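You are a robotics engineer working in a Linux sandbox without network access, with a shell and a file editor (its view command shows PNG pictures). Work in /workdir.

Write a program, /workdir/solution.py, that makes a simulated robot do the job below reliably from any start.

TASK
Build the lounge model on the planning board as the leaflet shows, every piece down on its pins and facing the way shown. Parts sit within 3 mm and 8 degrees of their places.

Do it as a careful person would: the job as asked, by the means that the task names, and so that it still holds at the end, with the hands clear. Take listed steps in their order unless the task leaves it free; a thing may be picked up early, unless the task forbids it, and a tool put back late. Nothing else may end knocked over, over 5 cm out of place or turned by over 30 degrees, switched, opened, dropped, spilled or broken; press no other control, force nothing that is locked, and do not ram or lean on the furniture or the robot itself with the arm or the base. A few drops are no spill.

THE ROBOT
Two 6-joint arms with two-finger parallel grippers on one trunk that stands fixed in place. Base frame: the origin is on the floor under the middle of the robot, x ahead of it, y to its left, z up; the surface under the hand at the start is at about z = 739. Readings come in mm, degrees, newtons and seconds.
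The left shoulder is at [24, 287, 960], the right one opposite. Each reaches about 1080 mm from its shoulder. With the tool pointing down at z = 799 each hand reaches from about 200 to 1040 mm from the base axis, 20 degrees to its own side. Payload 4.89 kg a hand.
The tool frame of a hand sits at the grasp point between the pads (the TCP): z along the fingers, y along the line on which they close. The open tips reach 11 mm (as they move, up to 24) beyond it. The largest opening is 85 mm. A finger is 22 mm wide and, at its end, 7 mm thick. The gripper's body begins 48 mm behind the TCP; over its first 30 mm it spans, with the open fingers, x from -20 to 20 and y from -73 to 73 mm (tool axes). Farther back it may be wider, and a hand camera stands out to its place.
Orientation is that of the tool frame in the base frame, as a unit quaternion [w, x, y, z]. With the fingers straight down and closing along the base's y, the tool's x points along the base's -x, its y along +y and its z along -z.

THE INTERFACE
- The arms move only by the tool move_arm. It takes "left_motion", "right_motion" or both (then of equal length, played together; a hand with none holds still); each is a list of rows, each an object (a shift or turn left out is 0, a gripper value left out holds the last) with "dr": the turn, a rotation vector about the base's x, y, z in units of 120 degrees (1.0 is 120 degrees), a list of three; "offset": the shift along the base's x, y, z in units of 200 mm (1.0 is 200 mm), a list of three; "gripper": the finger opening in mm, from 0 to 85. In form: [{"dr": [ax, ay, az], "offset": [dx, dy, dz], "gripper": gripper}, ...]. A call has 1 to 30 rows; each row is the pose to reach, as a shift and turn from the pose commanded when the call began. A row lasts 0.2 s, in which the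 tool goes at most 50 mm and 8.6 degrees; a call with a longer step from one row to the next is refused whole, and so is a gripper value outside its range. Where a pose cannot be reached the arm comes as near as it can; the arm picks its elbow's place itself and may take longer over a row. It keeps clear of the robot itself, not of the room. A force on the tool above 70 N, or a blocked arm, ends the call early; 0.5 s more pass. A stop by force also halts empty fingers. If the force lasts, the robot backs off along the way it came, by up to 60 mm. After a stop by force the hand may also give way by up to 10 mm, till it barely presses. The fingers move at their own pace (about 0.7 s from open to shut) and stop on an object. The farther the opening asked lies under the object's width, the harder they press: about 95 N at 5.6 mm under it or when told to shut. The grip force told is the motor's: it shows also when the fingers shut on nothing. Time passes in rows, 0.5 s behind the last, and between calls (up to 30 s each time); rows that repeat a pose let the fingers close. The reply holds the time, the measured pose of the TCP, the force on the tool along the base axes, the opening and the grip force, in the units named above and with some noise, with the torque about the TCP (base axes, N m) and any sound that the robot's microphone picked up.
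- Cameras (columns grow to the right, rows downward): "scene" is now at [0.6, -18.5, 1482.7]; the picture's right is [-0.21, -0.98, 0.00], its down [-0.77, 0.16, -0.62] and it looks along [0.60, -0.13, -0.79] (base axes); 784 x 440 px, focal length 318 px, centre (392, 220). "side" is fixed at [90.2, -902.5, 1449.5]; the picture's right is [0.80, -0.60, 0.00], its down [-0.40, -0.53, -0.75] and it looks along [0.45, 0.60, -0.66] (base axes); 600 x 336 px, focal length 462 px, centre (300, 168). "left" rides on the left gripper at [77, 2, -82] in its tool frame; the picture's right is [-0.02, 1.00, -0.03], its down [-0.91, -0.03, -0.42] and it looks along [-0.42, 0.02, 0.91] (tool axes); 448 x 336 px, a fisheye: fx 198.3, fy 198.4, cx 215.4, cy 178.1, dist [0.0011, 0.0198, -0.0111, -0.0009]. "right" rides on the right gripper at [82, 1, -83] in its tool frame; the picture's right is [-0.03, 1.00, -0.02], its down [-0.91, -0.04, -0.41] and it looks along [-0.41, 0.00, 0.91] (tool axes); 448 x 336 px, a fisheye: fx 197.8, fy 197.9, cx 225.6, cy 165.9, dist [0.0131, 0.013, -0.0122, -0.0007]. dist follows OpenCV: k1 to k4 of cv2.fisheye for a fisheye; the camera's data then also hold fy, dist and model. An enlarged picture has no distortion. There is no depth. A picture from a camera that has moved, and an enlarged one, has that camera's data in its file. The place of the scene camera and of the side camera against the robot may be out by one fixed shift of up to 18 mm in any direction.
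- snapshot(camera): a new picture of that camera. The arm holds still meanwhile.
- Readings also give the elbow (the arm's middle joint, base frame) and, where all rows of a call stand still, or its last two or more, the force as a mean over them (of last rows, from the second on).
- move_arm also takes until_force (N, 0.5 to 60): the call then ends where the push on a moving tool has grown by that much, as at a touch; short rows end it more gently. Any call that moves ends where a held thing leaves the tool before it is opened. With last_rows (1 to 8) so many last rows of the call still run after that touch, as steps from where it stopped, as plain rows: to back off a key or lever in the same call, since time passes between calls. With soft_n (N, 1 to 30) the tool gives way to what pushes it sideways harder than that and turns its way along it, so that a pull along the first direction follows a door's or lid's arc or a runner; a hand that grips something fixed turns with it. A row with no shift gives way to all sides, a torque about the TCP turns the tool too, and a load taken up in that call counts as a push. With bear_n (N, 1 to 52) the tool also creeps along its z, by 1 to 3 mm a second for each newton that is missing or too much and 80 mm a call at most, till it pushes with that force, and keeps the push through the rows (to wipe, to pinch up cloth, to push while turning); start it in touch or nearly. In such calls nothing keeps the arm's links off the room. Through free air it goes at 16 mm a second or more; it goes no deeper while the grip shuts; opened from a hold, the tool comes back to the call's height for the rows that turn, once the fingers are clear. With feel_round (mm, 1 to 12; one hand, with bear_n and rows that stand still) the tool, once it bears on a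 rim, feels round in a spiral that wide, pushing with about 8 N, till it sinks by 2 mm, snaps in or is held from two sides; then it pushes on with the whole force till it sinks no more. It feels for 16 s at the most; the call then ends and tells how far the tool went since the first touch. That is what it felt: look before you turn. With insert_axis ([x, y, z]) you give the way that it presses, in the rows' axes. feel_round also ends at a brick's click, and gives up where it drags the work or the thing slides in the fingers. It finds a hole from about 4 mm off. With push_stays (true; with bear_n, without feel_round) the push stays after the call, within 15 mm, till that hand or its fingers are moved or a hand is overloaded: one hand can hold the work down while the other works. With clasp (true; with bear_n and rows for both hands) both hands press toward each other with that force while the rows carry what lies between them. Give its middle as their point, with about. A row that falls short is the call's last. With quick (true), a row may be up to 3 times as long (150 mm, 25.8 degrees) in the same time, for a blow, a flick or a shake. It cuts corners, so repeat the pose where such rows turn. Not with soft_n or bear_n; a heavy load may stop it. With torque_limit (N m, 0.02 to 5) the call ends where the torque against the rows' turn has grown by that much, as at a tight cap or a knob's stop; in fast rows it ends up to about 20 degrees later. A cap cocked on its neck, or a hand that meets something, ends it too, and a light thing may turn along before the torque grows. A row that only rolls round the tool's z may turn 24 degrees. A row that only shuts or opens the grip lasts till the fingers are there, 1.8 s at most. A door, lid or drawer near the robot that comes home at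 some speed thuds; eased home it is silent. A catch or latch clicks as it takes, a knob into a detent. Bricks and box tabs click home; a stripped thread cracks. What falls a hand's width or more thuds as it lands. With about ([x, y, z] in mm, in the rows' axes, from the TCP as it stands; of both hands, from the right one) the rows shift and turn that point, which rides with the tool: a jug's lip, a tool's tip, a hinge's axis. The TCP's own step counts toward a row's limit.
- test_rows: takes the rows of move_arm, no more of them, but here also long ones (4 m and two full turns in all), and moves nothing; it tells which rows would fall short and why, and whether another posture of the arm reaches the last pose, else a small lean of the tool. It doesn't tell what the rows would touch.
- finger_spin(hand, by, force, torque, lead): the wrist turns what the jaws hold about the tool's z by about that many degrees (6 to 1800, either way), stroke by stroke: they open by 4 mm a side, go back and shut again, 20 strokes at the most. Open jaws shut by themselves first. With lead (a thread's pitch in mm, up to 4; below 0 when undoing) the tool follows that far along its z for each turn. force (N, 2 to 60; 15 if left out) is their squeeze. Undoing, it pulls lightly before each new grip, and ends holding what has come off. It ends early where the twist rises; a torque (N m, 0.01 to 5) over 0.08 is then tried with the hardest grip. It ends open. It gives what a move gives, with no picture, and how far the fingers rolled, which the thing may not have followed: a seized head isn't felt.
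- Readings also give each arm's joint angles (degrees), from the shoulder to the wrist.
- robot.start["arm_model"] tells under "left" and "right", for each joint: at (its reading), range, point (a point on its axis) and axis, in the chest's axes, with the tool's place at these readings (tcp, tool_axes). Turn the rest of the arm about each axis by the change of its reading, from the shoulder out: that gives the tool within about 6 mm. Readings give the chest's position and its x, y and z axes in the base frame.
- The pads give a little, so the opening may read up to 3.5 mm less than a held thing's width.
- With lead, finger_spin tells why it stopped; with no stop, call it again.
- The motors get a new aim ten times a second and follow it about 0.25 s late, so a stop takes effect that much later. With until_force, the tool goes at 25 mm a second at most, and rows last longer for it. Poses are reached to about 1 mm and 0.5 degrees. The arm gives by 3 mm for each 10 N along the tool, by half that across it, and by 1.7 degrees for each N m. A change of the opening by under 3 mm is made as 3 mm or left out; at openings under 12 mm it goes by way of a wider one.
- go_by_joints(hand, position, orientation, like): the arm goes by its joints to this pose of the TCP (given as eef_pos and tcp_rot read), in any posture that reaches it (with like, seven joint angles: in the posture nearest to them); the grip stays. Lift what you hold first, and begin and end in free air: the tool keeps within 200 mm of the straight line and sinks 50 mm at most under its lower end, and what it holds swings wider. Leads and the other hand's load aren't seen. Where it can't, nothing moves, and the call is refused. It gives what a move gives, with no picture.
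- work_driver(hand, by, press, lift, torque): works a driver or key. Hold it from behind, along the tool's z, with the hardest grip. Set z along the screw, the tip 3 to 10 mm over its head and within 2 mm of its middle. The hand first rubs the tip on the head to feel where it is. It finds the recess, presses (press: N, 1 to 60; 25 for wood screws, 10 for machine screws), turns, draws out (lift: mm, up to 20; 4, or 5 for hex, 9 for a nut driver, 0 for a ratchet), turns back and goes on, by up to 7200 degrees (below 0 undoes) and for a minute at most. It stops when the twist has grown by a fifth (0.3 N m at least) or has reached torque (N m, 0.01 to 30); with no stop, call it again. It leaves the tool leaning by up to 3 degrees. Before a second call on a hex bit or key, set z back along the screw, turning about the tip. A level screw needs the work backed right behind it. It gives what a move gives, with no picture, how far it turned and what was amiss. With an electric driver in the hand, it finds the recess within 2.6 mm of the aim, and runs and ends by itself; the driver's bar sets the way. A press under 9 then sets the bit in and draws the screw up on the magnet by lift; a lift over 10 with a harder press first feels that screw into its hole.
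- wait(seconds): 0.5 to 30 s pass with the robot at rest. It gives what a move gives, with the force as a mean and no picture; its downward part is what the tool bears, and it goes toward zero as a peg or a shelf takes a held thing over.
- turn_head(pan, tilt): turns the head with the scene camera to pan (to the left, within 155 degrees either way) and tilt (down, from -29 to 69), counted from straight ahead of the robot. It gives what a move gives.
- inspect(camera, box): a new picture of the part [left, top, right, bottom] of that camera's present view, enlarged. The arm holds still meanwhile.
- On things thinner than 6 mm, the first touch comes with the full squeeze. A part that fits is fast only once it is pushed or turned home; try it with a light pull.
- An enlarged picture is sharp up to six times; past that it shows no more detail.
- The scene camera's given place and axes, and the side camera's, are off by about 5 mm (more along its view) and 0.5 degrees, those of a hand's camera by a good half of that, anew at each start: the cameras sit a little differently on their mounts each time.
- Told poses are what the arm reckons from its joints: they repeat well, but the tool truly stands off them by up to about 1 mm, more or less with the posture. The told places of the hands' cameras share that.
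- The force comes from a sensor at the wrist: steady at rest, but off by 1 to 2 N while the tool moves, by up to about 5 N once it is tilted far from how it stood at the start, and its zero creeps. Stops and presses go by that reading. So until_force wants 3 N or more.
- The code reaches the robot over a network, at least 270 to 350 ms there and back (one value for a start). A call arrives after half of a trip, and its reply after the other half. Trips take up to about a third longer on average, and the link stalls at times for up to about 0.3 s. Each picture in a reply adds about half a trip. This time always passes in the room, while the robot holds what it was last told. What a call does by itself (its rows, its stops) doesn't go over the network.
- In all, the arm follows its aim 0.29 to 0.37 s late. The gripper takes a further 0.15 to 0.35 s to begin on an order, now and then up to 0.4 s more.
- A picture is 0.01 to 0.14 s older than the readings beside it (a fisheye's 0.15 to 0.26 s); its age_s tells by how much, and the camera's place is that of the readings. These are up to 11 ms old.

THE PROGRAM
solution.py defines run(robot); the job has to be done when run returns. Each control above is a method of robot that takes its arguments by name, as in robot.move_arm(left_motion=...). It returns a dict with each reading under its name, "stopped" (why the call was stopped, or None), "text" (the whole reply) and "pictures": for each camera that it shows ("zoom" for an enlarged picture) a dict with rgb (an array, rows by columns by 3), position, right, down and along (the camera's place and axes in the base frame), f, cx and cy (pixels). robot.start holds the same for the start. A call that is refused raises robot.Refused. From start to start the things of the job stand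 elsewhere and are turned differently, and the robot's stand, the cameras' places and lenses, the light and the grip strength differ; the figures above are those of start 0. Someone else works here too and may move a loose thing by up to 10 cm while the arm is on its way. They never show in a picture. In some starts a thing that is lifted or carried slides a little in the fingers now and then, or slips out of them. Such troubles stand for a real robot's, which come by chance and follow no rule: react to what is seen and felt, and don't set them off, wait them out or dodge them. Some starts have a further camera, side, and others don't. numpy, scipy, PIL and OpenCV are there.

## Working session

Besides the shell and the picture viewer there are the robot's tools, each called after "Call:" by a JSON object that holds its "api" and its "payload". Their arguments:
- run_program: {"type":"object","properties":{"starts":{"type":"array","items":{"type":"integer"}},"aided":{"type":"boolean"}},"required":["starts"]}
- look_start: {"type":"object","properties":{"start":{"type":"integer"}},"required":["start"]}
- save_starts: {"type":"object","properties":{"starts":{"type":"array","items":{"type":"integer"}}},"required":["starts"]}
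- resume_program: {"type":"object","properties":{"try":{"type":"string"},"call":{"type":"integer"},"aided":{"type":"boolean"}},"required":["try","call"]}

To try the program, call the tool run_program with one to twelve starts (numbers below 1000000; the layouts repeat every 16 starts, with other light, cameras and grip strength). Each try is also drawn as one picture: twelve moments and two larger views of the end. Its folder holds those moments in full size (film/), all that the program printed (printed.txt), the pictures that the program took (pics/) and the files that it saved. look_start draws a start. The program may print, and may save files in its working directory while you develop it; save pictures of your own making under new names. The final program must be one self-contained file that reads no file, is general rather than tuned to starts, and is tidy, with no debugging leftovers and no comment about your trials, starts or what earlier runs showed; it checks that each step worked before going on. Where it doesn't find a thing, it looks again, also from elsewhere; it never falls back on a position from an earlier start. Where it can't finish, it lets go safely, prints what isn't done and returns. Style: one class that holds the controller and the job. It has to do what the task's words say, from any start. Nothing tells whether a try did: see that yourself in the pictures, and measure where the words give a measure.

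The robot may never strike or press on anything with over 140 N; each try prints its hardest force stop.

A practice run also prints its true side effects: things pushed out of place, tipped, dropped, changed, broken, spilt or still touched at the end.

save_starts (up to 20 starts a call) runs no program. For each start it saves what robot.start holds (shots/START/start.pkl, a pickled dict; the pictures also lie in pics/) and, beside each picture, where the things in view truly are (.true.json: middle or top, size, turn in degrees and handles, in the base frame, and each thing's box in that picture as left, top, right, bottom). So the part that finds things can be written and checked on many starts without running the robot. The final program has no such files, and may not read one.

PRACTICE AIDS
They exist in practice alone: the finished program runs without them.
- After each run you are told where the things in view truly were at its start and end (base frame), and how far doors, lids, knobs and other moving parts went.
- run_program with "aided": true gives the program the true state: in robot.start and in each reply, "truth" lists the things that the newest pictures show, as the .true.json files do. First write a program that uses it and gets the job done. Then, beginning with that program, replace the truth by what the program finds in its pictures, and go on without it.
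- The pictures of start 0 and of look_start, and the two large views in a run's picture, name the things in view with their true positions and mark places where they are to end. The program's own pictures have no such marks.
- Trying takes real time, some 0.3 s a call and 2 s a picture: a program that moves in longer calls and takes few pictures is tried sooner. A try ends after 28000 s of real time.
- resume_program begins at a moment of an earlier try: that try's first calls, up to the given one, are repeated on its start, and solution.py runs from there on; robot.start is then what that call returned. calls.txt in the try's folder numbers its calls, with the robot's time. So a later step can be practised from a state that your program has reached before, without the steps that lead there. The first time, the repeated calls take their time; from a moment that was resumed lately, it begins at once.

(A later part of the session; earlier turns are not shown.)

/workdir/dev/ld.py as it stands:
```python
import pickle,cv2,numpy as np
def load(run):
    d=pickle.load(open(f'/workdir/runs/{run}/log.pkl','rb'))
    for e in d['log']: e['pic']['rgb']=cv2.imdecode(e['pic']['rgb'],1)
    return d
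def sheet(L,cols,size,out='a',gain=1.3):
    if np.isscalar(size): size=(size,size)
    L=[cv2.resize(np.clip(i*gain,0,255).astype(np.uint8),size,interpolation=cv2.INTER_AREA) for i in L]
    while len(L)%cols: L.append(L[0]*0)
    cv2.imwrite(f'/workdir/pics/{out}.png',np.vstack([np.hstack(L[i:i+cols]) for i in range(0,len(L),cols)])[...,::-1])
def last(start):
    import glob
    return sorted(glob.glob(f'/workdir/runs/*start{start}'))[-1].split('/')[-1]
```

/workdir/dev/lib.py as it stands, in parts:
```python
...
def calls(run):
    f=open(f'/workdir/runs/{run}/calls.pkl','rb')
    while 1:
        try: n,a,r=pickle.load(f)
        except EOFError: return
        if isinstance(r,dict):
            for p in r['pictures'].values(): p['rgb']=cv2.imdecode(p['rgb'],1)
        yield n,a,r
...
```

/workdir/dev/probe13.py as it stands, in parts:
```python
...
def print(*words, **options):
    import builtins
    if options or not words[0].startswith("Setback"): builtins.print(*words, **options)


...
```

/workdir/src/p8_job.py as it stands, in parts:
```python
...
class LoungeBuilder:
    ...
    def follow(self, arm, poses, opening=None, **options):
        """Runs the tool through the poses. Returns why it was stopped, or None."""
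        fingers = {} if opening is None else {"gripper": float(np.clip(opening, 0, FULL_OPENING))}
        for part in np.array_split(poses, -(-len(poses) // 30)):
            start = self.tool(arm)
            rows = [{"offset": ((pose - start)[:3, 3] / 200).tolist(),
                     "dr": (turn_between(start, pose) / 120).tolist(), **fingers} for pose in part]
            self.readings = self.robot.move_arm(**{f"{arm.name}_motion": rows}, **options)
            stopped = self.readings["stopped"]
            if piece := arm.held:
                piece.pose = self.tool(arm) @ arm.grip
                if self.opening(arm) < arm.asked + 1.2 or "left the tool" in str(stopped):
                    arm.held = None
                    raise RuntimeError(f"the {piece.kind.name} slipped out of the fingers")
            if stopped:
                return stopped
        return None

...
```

View /workdir/pics/a.png

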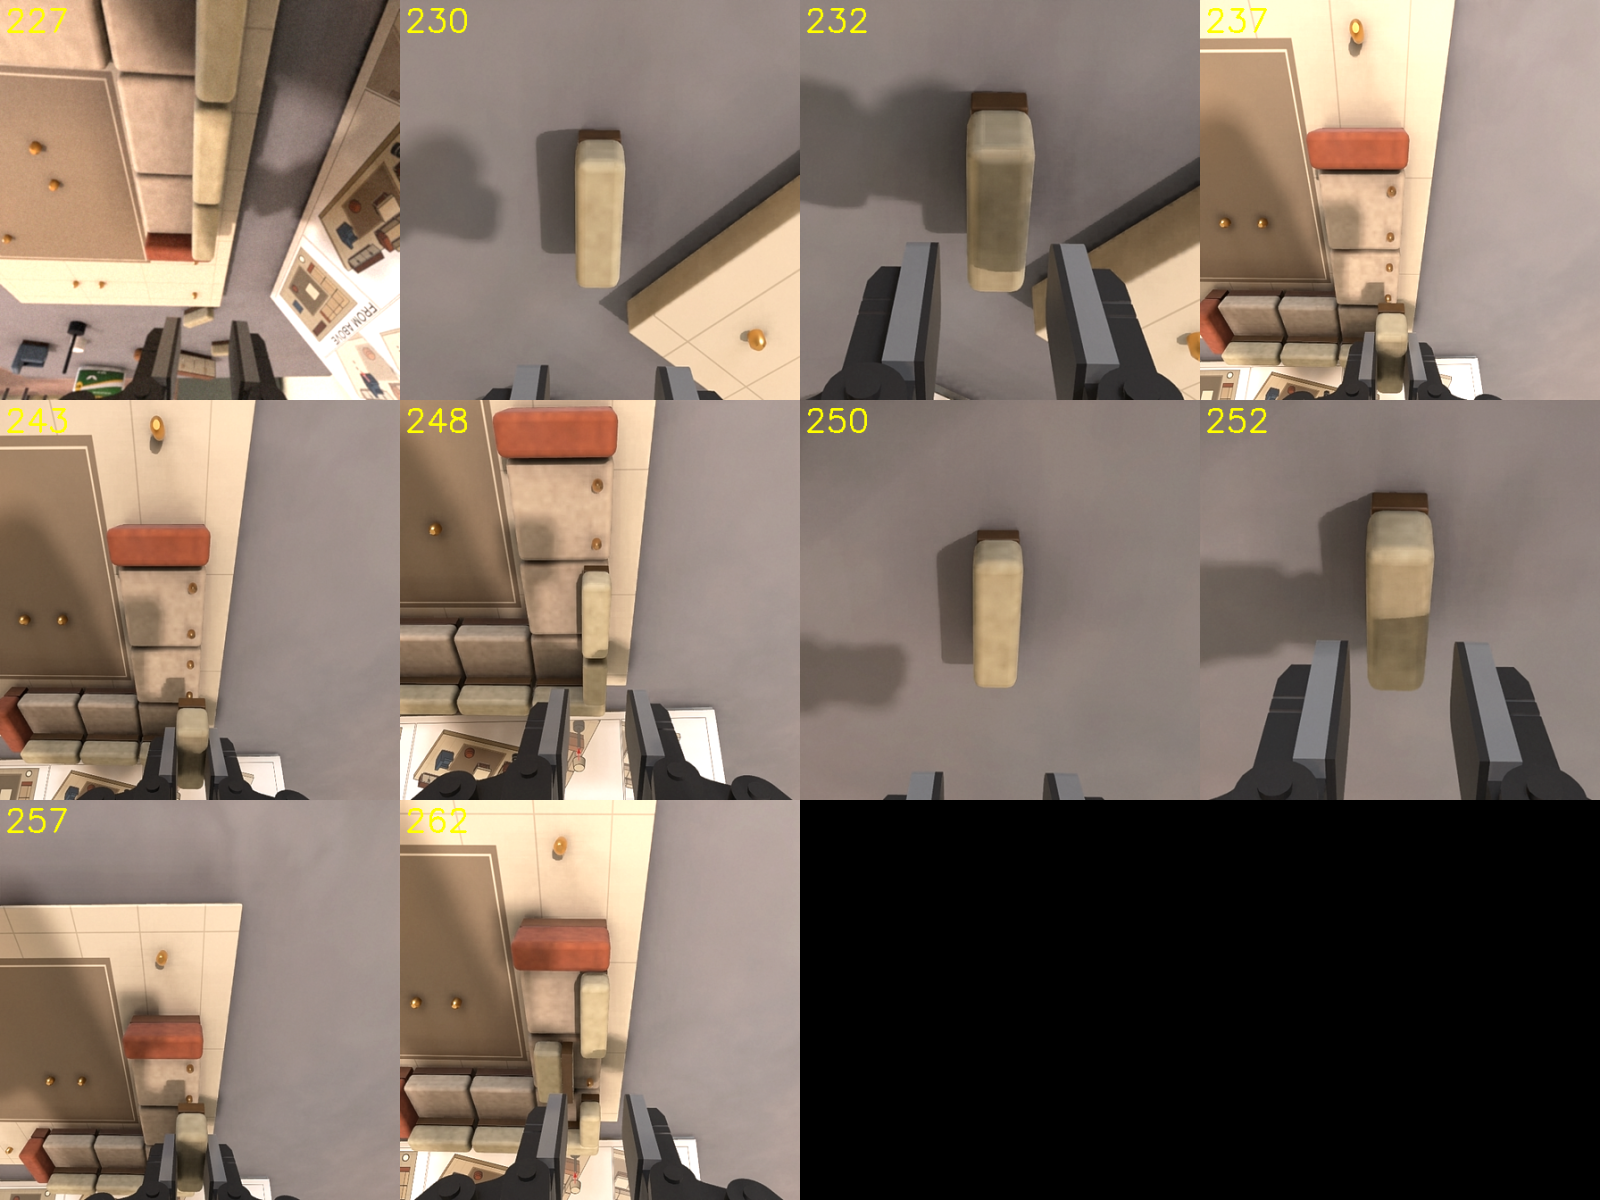

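```bash
cd /workdir/dev; export OMP_NUM_THREADS=1 OPENBLAS_NUM_THREADS=1; python3 - <<'E'
from lib import *
S=[]
for i,(n,a,r) in enumerate(calls('016_start168')):
    if i in (248,257,262):
        im=r['pictures']['zoom']['rgb']
        c={248:(120,150),257:(110,260),262:(100,220)}[i]
        S.append(cv2.resize(im[c[1]:c[1]+188,c[0]:c[0]+188],(560,560),interpolation=cv2.INTER_CUBIC))
    if 244<=i<=263 and n=='move_arm': print(i,r['text'][-260:].replace('\n',' | ') if 'ound' in r['text'] else '', [k for k in r if 'sound' in k], r.get('sound'))
    if i==259: print(r['text'])
    if i>263: break
cv2.imwrite('/workdir/pics/a.png',np.hstack(S)[...,::-1])
E
ls ../runs/016_start168 ../runs/016_start168/film; cat ../runs/016_start168/printed.txt
```

```text
244  [] None
245  [] None
246  [] None
247  [] None
249  [] None
251  [] None
253  [] None
254  [] None
255  [] None
256  [] None
258  [] None
259  [] None
clock: 583.8
left_eef_pos: [409.8, 459.6, 1220.0]
left_tcp_rot: [0.002, -0.248, 0.969, 0.001]
left_wrist_force: [-0.1, 0.7, -0.1]
left_wrist_torque: [-0.11, 0.0, -0.03]
left_grip_width: 23.1
left_grasp_force: 0.1
left_joint angles: [-28.7, -21.1, 0.0, 95.6, 74.7, 90.1, -0.1]
left_elbow: [-71.1, 340.0, 1355.9]
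right_eef_pos: [811.4, 93.8, 818.7]
right_tcp_rot: [0.136, -0.062, 0.989, 0.007]
right_wrist_force: [0.7, -0.8, 2.0]
right_wrist_torque: [0.1, 0.05, 0.04]
right_grip_width: 14.4
right_grasp_force: 38.2
right_joint angles: [27.4, 62.3, 0.0, 47.2, 124.1, 95.6, 19.6]
right_elbow: [391.0, -240.8, 1157.0]
right joints allow a turn about the tool's z of: [150.0, -190.0]
chest position: [0.1, 0.1, 960.1]
chest axes: [[1.0, 0.0, 0.0], [0.0, 1.0, 0.0], [0.0, 0.0, 1.0]]
head pan, tilt: [0.1, 49.9]
stopped in row 9 (right hand): the force on the tool changed by as much as was asked; the commanded pose now lies on the row's line, as far along as the tool got
260  [] None
261  [] None
263  [] None
../runs/016_start168:
calls.pkl
calls.txt
film
film.png
notes.txt
pics
printed.txt
solution.py

../runs/016_start168/film:
00_0s.png
01_21s.png
02_67s.png
03_101s.png
04_172s.png
05_218s.png
06_325s.png
07_403s.png
08_578s.png
09_716s.png
10_986s.png
11_1079s.png
Setback: the sideboard slipped out of the fingers.
The lounge is built.
real 1413 cpu 418 calls 445
```

View /workdir/pics/a.png

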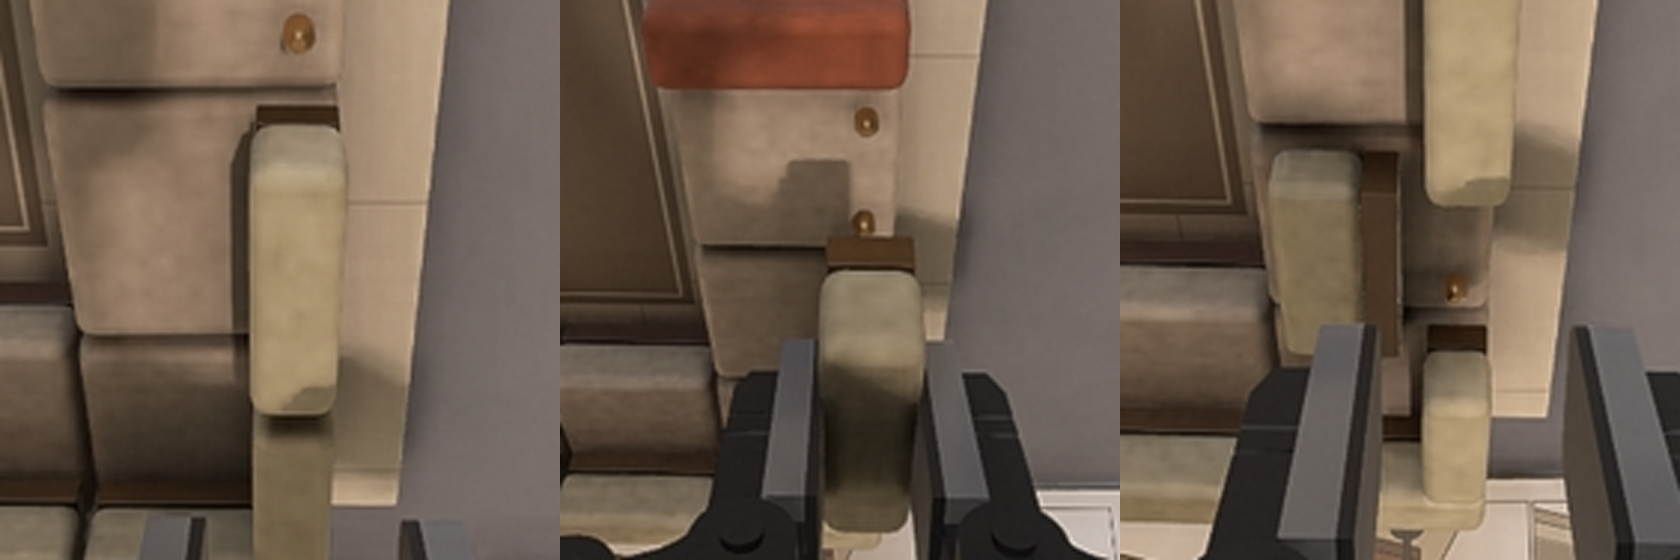

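```bash
cd /workdir; cat src/p1_geom.py src/p5_search.py; cat dev/replay.py
```

```text
"""Builds the lounge model on its planning board, in the order of the leaflet.

Lengths are in mm and angles in degrees. A pose is a 4 x 4 matrix. Every thing is
described as a few convex solids, which serve for finding it in pictures and for
keeping the hands clear of it.
"""
import itertools
from types import SimpleNamespace as Record

import cv2
import numpy as np
from scipy import ndimage
from scipy.optimize import least_squares
from scipy.spatial import ConvexHull, KDTree
from scipy.spatial.transform import Rotation

# ------------------------------------------------------------------------- geometry

X, Y, Z = np.eye(3)
TABLE_MIDDLE = np.array([680.0, 0.0, 740.0])  # roughly where the robot has its work before it


def unit(v):
    v = np.asarray(v, float)
    return v / np.maximum(np.linalg.norm(v, axis=-1, keepdims=True), 1e-9)


def make_pose(place=(0, 0, 0), turn=(0, 0, 0)):
    """The pose with this origin and this rotation vector."""
    pose = np.eye(4)
    pose[:3, :3] = cv2.Rodrigues(np.radians(np.asarray(turn, float)))[0]
    pose[:3, 3] = place
    return pose


def turn_between(first, second):
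    """The rotation vector that takes the first pose's axes to the second's."""
    return Rotation.from_matrix(second[:3, :3] @ first[:3, :3].T).as_rotvec(degrees=True)


def moved(pose, shift=(0, 0, 0), turn=(0, 0, 0)):
    """The pose shifted, and turned about its own origin, along the outer axes."""
    new = make_pose(pose[:3, 3] + shift, turn)
    new[:3, :3] = new[:3, :3] @ pose[:3, :3]
    return new


def apply(pose, points):
    return np.asarray(points, float) @ pose[:3, :3].T + pose[:3, 3]


def heading(pose):
    return np.degrees(np.arctan2(pose[1, 0], pose[0, 0]))


def scale_of(pose):
    return np.linalg.norm(pose[:3, 0])


def angle_between(a, b):
    return np.degrees(np.arccos(np.clip(unit(a) @ unit(b), -1, 1)))


def solid(stuff, points):
    """The convex hull of the points, made of the named stuff."""
    points = np.asarray(points, float)
    hull = ConvexHull(points)
    points = points[hull.vertices]
    middle = (points.min(0) + points.max(0)) / 2
    return Record(stuff=stuff, points=points, planes=np.unique(hull.equations.round(5), axis=0),
                  middle=middle, radius=np.linalg.norm(points - middle, axis=1).max())


def block(stuff, xs, ys, zs, rounding=0.0):
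    """A box between these limits, with rounded edges."""
    spans = [(low + rounding, high - rounding) for low, high in (xs, ys, zs)]
    corners = np.array(list(itertools.product(*spans)), float)
    if rounding:
        a, b = np.radians(np.mgrid[0:360:30, -90:91:30].reshape(2, -1))
        ball = np.stack([np.cos(a) * np.cos(b), np.sin(a) * np.cos(b), np.sin(b)], 1)
        corners = np.unique((corners[:, None] + rounding * ball).reshape(-1, 3).round(6), axis=0)
    return solid(stuff, corners)


def turned(stuff, profile, at=(0, 0, 0), sides=20):
    """An upright round solid; the profile lists (radius, height)."""
    angles = (np.arange(sides) + 0.5) * 2 * np.pi / sides
    rings = [(r * np.cos(a), r * np.sin(a), z) for r, z in profile for a in angles]
    return solid(stuff, np.array(rings) + at)


def skin_of(solids, spacing=4.0):
    """Points all over the faces of the solids that are more than a coat of paint."""
    skin = []
    for part in solids:
        half = np.ptp(part.points, axis=0) / 2
        if half.min() < 0.5:
            continue
        box = np.stack(np.meshgrid(*[np.linspace(-h, h, int(2 * h / spacing) + 2) for h in half]), -1)
        box = box[np.isclose(np.abs(box), half).any(-1)]
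        room = -(part.planes[:, :3] @ part.middle + part.planes[:, 3])
        skin.append(part.middle + box / (box @ part.planes[:, :3].T / room).max(1, keepdims=True))
    return np.concatenate(skin)


def first_hits(origin, rays, bodies):
    """For each ray the number of the first solid that it meets, counted through all bodies, or -1,
    and how much the face there looks upward. A body is a pair of a list of solids and a pose."""
    depth, upness = np.full(len(rays), np.inf), np.ones(len(rays))
    hits = np.full(len(rays), -1)
    numbers = itertools.count()
    rays = unit(rays)
    for solids, pose in bodies:
        back = np.linalg.inv(pose)
        start, ways = apply(back, origin), rays @ back[:3, :3].T
        for part, number in zip(solids, numbers):
            gap = part.middle - start
            near = np.flatnonzero(gap @ gap - (ways @ gap * scale_of(pose)) ** 2 < part.radius ** 2)
            if not len(near):
                continue
            rate = (ways[near] @ part.planes[:, :3].T + 1e-12).astype(np.float32)
            cut = -(part.planes[:, :3] @ start + part.planes[:, 3]).astype(np.float32) / rate
            entries = cut * (rate < 0)
            face = entries.argmax(1)
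            enter = entries[np.arange(len(near)), face]
            met = (enter < np.where(rate > 0, cut, np.inf).min(1)) & (enter < depth[near])
            depth[near[met]] = enter[met]
            hits[near[met]] = number
            upness[near[met]] = part.planes[face[met], :3] @ pose[2, :3]
    return hits, upness


# -------------------------------------------------------------------------- pictures

# Tones are the logarithms of brightness, of red over green and of green over blue, so a step
# in tone does not depend on the light.
TO_TONES = np.array([[1 / 3, 2, 0], [1 / 3, -2, 2], [1 / 3, 0, -2]], np.float32)
BLACK_LEVEL = 14


def make_view(picture):
    """A picture with its camera: told is the camera's pose as given, pose as corrected.
    Screens are bodies that stand in the way."""
    told = np.eye(4)
    told[:3] = np.array([picture[k] for k in ("right", "down", "along", "position")], float).T
    told[:3, :3] = Rotation.from_matrix(told[:3, :3]).as_matrix()
    image = np.asarray(picture["rgb"], np.float32) + BLACK_LEVEL
    return Record(image=image, told=told, pose=told, f=picture["f"], screens=[],
                  centre=np.array([picture["cx"], picture["cy"]]) - 0.5,
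                  size=np.array(image.shape[1::-1]))


def project(view, points, camera=None):
    camera = view.pose if camera is None else camera
    local = (points - camera[:3, 3]) @ camera[:3, :3]
    return view.centre + view.f * local[..., :2] / np.maximum(local[..., 2:], 1.0)


def rays_through(view, pixels):
    flat = (np.asarray(pixels, float) - view.centre) / view.f
    return np.concatenate([flat, np.ones_like(flat[..., :1])], -1) @ view.pose[:3, :3].T


def on_level(view, pixels, height):
    """The points at this height that the pixels show."""
    rays = rays_through(view, pixels)
    return view.pose[:3, 3] + rays * (height - view.pose[2, 3]) / np.minimum(rays[..., 2:], -0.01)


def shown(view, pixels, bodies):
    """The results of first_hits for an array of pixels."""
    rays = rays_through(view, pixels.reshape(-1, 2))
    return [result.reshape(pixels.shape[:-1]) for result in first_hits(view.pose[:3, 3], rays, bodies)]


def pixel_grid(high, low=(0, 0)):
    return np.stack(np.meshgrid(*map(np.arange, low, high)), -1)


def tones_of(image):
    return np.log(image) @ TO_TONES


def in_picture(view, pixels, margin=2):
    return ((pixels >= margin) & (pixels <= view.size - 1 - margin)).all(-1)


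def pixel_size(view, point):
    return max((point - view.pose[:3, 3]) @ view.pose[:3, 2], 20.0) / view.f


def read_image(image, pixels):
    """The image at a two-dimensional array of pixel positions."""
    return cv2.remap(image, np.clip(pixels, -9, 9999).astype(np.float32), None, cv2.INTER_LINEAR,
                     borderMode=cv2.BORDER_REPLICATE)


# ------------------------------------------------------------------ finding pieces

FAIR_MATCH = 0.52
SIDE_SHADE = 0.35  # upright faces are about this much darker in tone than level ones


def cropped(view, point, radius, grain):
    """The part of a view around a point, with pixels of this size there."""
    zoom = pixel_size(view, point) / grain
    size = np.full(2, int(2 * radius / grain))
    corner = project(view, point) - size / 2 / zoom
    image = read_image(view.image, corner + (pixel_grid(3 * size) - 1) / 3 / zoom)
    image = cv2.resize(image, size, interpolation=cv2.INTER_AREA)
    return Record(**{**vars(view), "image": image, "size": size, "f": view.f * zoom,
                     "centre": (view.centre - corner) * zoom, "edges": edge_pattern(tones_of(image))})


def tone_slopes(tones):
    smooth = cv2.GaussianBlur(tones * np.float32((0.7, 1, 1)), None, 0.8)
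    return np.array([cv2.Sobel(smooth, -1, 1, 0), cv2.Sobel(smooth, -1, 0, 1)]) / 8


def edge_pattern(tones):
    """The slopes of the tones across and down, with all clear edges made equally strong."""
    slopes = tone_slopes(tones)
    energy = cv2.GaussianBlur((slopes ** 2).sum((0, 3)), None, 1.0)
    return slopes / np.sqrt(energy + 0.03 ** 2)[..., None]


def painted(view, pixels, bodies, ground="table"):
    """The pattern of edges that the bodies make in these pixels, and which solids show there."""
    hits, upness = shown(view, pixels, bodies)
    tones = np.float32([TONES[part.stuff] for solids, _ in bodies for part in solids] + [TONES[ground]])[hits]
    tones[..., 0] += SIDE_SHADE * (upness - 0.75) * (hits >= 0)
    return edge_pattern(tones), hits


def likeness(crop, kind, pose, reach, around=(), ground="table"):
    """How like the piece the crop looks at best, up to 1, when the piece is slid by up to reach;
    and the pose where it does."""
    pixels = project(crop, apply(pose, kind.points))
    low, high = pixels.min(0).astype(int) - 3, pixels.max(0).astype(int) + 5
    if (high - low > crop.size).any():
        return 0, pose
    pattern, hits = painted(crop, pixel_grid(high, low), [(kind.solids, pose), *around], ground)
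    covered = cv2.dilate(np.float32((hits >= 0) & (hits < len(kind.solids))), np.ones((3, 3)), iterations=2)
    pattern *= covered[..., None]
    product = sum(cv2.matchTemplate(seen, drawn, cv2.TM_CCORR) for seen, drawn in zip(crop.edges, pattern))
    energy = cv2.matchTemplate((crop.edges ** 2).sum((0, 3)), covered, cv2.TM_CCORR)
    shifts = pixel_grid(product.shape[::-1]) - low
    scores = 2 * product / (energy + (pattern ** 2).sum() + 1)
    scores[np.linalg.norm(shifts, axis=2) * pixel_size(crop, pose[:3, 3]) > reach] = -1
    middle = apply(pose, kind.middle)
    found = on_level(crop, project(crop, middle) + shifts.reshape(-1, 2)[scores.argmax()], middle[2])
    return float(scores.max()), moved(pose, found - middle)


def scan_table(view, table, known):
    """Where the view shows the bare table, and where small things other than the known bodies
    stand on it, each with the stuffs that it may be made of. The table is smooth and grey."""
    grain = 2.0
    zoom = min(pixel_size(view, on_level(view, view.size / 2, table)) / grain, 1)
    tones = tones_of(cv2.resize(view.image, None, fx=zoom, fy=zoom, interpolation=cv2.INTER_AREA))
    pixels = (pixel_grid(tones.shape[1::-1]) + 0.5) / zoom - 0.5
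    places = on_level(view, pixels, table)
    open_to_view = shown(view, pixels, [*known, *view.screens])[0] < 0
    open_to_view &= (np.abs(places - TABLE_MIDDLE)[..., :2] < (500, 850)).all(2)
    roughness = np.linalg.norm(tone_slopes(tones), axis=(0, 3))
    smooth = roughness < 0.008 + 2.5 * np.percentile(roughness, 30)
    areas, _ = ndimage.label(ndimage.binary_erosion(smooth & open_to_view, iterations=2))
    sizes = np.bincount(areas[(areas > 0) & (np.linalg.norm(places - TABLE_MIDDLE, axis=2) < 520)], minlength=1)
    if sizes.max() <= 1000:
        return np.zeros((0, 3)), []
    grey = np.median(tones[areas == sizes.argmax()], 0)
    bare = np.isin(areas, [area for area in np.flatnonzero(sizes > 1000) if
                           np.linalg.norm((np.median(tones[areas == area], 0) - grey) * (0.15, 1, 1)) < 0.13])
    share = cv2.GaussianBlur(np.float32(bare), None, 20)[..., None]
    ground = cv2.GaussianBlur(tones * bare[..., None], None, 20) / np.maximum(share, 1e-6)
    light, red, yellow = np.moveaxis(tones - ground, 2, 0)
    pale = np.maximum(light, ndimage.white_tophat(cv2.blur(light, (3, 3)), 35) - 0.2)  # even within a shadow
    colours = {("fabric", "ivory", "cream"): (pale + yellow > 0.2) & (red < 0.35), ("wood", "rust"): red > 0.3,
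               ("blue",): red + yellow < -0.4, ("black",): (light < -0.6) & (red < 0.15)}
    within = cv2.fillConvexPoly(np.uint8(bare), cv2.convexHull(cv2.findNonZero(np.uint8(bare))), 1) > 0
    within &= open_to_view & ~ndimage.binary_dilation(bare, iterations=3) & (share[..., 0] > 1e-4)
    specks = []
    for stuffs, coloured in colours.items():
        depth = ndimage.distance_transform_edt(cv2.medianBlur(np.uint8(within & coloured), 3)) * grain
        while depth.max() > 4.2:
            row, column = np.unravel_index(depth.argmax(), depth.shape)
            if depth.max() < 45:
                specks.append((on_level(view, pixels[row, column], table + 15), stuffs))
            cv2.circle(depth, (int(column), int(row)), int(max(28, 1.4 * depth.max()) / grain), 0, -1)
    return places[bare], specks


def guesses(view, kind, point, level, reach, rests, ground="table", known=()):
    """The likeliest poses, with their likeness, of a piece that rests on that level near the point.
    The edges of known bodies are left out of account."""
    crop = cropped(view, point, 1.3 * kind.radius + reach + 8, np.clip(kind.radius / 20, 1.4, 2.2))
    if known:
        pattern, _ = painted(crop, pixel_grid(crop.size), known)
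        crop.edges *= 1 - np.minimum(np.linalg.norm(pattern, axis=(0, 3)), 1)[..., None]
    found = []
    for rest in rests:
        upright = abs(rest[2, 2]) > 0.99
        for turn in np.arange(0, 360 / (kind.similar or 360) if upright else 360, 10 if kind.radius > 50 else 15):
            pose = make_pose((0, 0, level), turn * Z) @ rest
            middle = apply(pose, kind.middle)
            pose = moved(pose, on_level(view, project(view, point), middle[2]) - middle)
            found.append(likeness(crop, kind, pose, reach, ground=ground))
    return sorted(found, key=lambda guess: -guess[0])


def examine(view, kinds, pose, around, lead=0.0):
    """Fits a piece to the view and tells from its details which of these kinds of the same outline
    it is and which way it faces. The quality of the match goes up to 1. The lead tells how clearly
    the choice won; the one passed in counts for the first kind in the given pose."""
    kind = kinds[0]
    shifts, turn = np.linspace(-4, 4, 17), 9 if kind.alike or abs(pose[2, 2]) < 0.9 else 0
    pose = sweep_pose(view, kind.shape, pose, (shifts, shifts, 0, 0, 0, range(-turn, turn + 1)), around)
    fit = fit_pose([view], kind.shape, pose, (1.5, 1), (20, 20, 0, 0, 0, turn), around)
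    crop = cropped(view, apply(fit.pose, kind.middle), 1.4 * kind.radius + 10, 1.0)
    choices = [(other, fit.pose @ make_pose(turn=turn * Z))
               for other in kinds for turn in range(0, 360 // (kind.alike or 1), 360 // (kind.similar or 1))]
    scores = np.array([likeness(crop, *choice, 1.5, around)[0] for choice in choices] + [0])
    quality = 0.6 * scores.max() + 0.4 * fit.support
    scores[0] += lead
    kind, pose = choices[scores[:-1].argmax()]
    return Record(kind=kind, pose=pose, quality=quality, lead=np.ptp(np.sort(scores)[-2:]))


def overlap(first, second):
    """Whether two pieces would take up the same space."""
    gaps = KDTree(apply(first.pose, first.kind.skin)[:, :2]).query(apply(second.pose, second.kind.skin)[:, :2])[0]
    return np.mean(gaps < 2.5) * len(gaps) > 0.2 * min(len(gaps), len(first.kind.skin))


def find_pieces(view, kit, specks, table, around):
    """The upright pieces at these specks, the surest first."""
    found = []
    for (point, stuffs), kind in itertools.product(specks, kit.values()):
        if kind is kind.twins[0] and kind.solids[0].stuff in stuffs:
            score, pose = guesses(view, kind, point, table, max(25, 0.9 * kind.radius), [np.eye(4)])[0]
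            if score > 0.3:
                found.append(examine(view, kind.twins, pose, around))
    pieces = []
    for piece in sorted(found, key=lambda piece: -piece.quality - 0.08 * np.log(len(piece.kind.skin))):
        if piece.quality > FAIR_MATCH and not any(overlap(piece, other) for other in pieces):
            pieces.append(piece)
    return pieces


def intrudes(kind, pose, around, table):
    """Whether a piece in this pose would reach well into the table or into other bodies."""
    core = apply(pose, np.concatenate([part.middle + share * (part.points[::-(-len(part.points) // 24)] - part.middle)
                                       for part in kind.shape for share in (0.3, 0.7)]))
    return core[:, 2].min() < table - 3 or any(
        (apply(np.linalg.inv(frame), core) @ part.planes[:, :3].T + part.planes[:, 3]).max(1).min() < -3
        for solids, frame in around for part in solids if part.radius > 10 and part.stuff != "black")


def settle(views, kind, pose, reaches, around, table):
    """Fits a piece to several views, with freedom to shift and turn every way."""
    middle = make_pose(kind.middle)
    fit = fit_pose(views, kind.centred, pose @ middle, reaches, (20, 20, 20, 20, 20, 20 if kind.alike else 0),
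                   around, spacing=2.5, axes=pose[:3, :3])
    pose = fit.pose @ np.linalg.inv(middle)
    crops = [cropped(view, fit.pose[:3, 3], 1.4 * kind.radius + 10, 1.2) for view in views]
    quality = 0.6 * np.mean([likeness(crop, kind, pose, 1.3, around)[0] for crop in crops]) + 0.4 * fit.support
    quality = quality * min(fit.seen / 0.5, 1) - intrudes(kind, pose, around, table)
    return Record(kind=kind, pose=pose, quality=quality, lead=0.0)


def hunt(views, lost, spot, radius, around, table):
    """The best match for a lost piece that may lie any way up, and on top of things, near the spot."""
    kind = lost.kind

    def at_best_height(view, pose):
        middle = apply(pose, kind.middle)
        ray = middle - view.pose[:3, 3]
        poses = [moved(pose, ray / ray[2] * rise) for rise in range(-20, 45, 8)]
        crops = [cropped(other, middle, 1.4 * kind.radius + 55, 2.0) for other in views if other is not view]
        return max(poses, key=lambda pose: sum(likeness(crop, kind, pose, 4, around)[0] for crop in crops))

    def turned_over(piece, turn):
        return piece.pose @ make_pose(kind.middle, turn) @ make_pose(-kind.middle)

    poses = [lost.pose] if np.linalg.norm(middle_of(lost) - spot) < radius else []
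    for view, ground in itertools.product(views, ("table", "board")):
        likeliest = guesses(view, kind, spot, table + BOARD_THICKNESS, radius, kind.rests, ground, around)[:3]
        poses += [at_best_height(view, pose) for _, pose in likeliest]
    found = [settle(views, kind, pose, (7, 4, 2), around, table) for pose in poses]
    for angles in ((-25, 25), (90, 180, 270), (90, 180, 270), (-3, 3)):
        best = max(found, key=lambda piece: piece.quality)
        found += [settle(views, kind, turned_over(best, angle * axis), (6, 3, 1.5), around, table)
                  for axis in np.eye(3) for angle in angles]
    return max(found, key=lambda piece: piece.quality)


"""Replays a logged run against the present sources: python3 replay.py RUN [-q]"""
from lib import *
class Done(BaseException): pass
class Fake:
    class Refused(Exception): pass
    def __init__(s,run,upto=1e9): s.it=calls(run); s.start=next(s.it)[2]; s.n=0; s.upto=upto
    def __getattr__(s,name):
        def call(**a):
            if s.n>=s.upto: raise Done('upto')
            try: n,args,r=next(s.it)
            except StopIteration: raise Done('end of log')
            if n!=name: raise Done(f'diverged at {s.n+1}: {name} vs logged {n}')
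            if isinstance(r,str): raise s.Refused(r)
            s.n+=1; return r
        return call
if __name__=='__main__':
    r=Fake(sys.argv[1]); b=LoungeBuilder(r)
    try: b.build()
    except Done as e: print(e)
```

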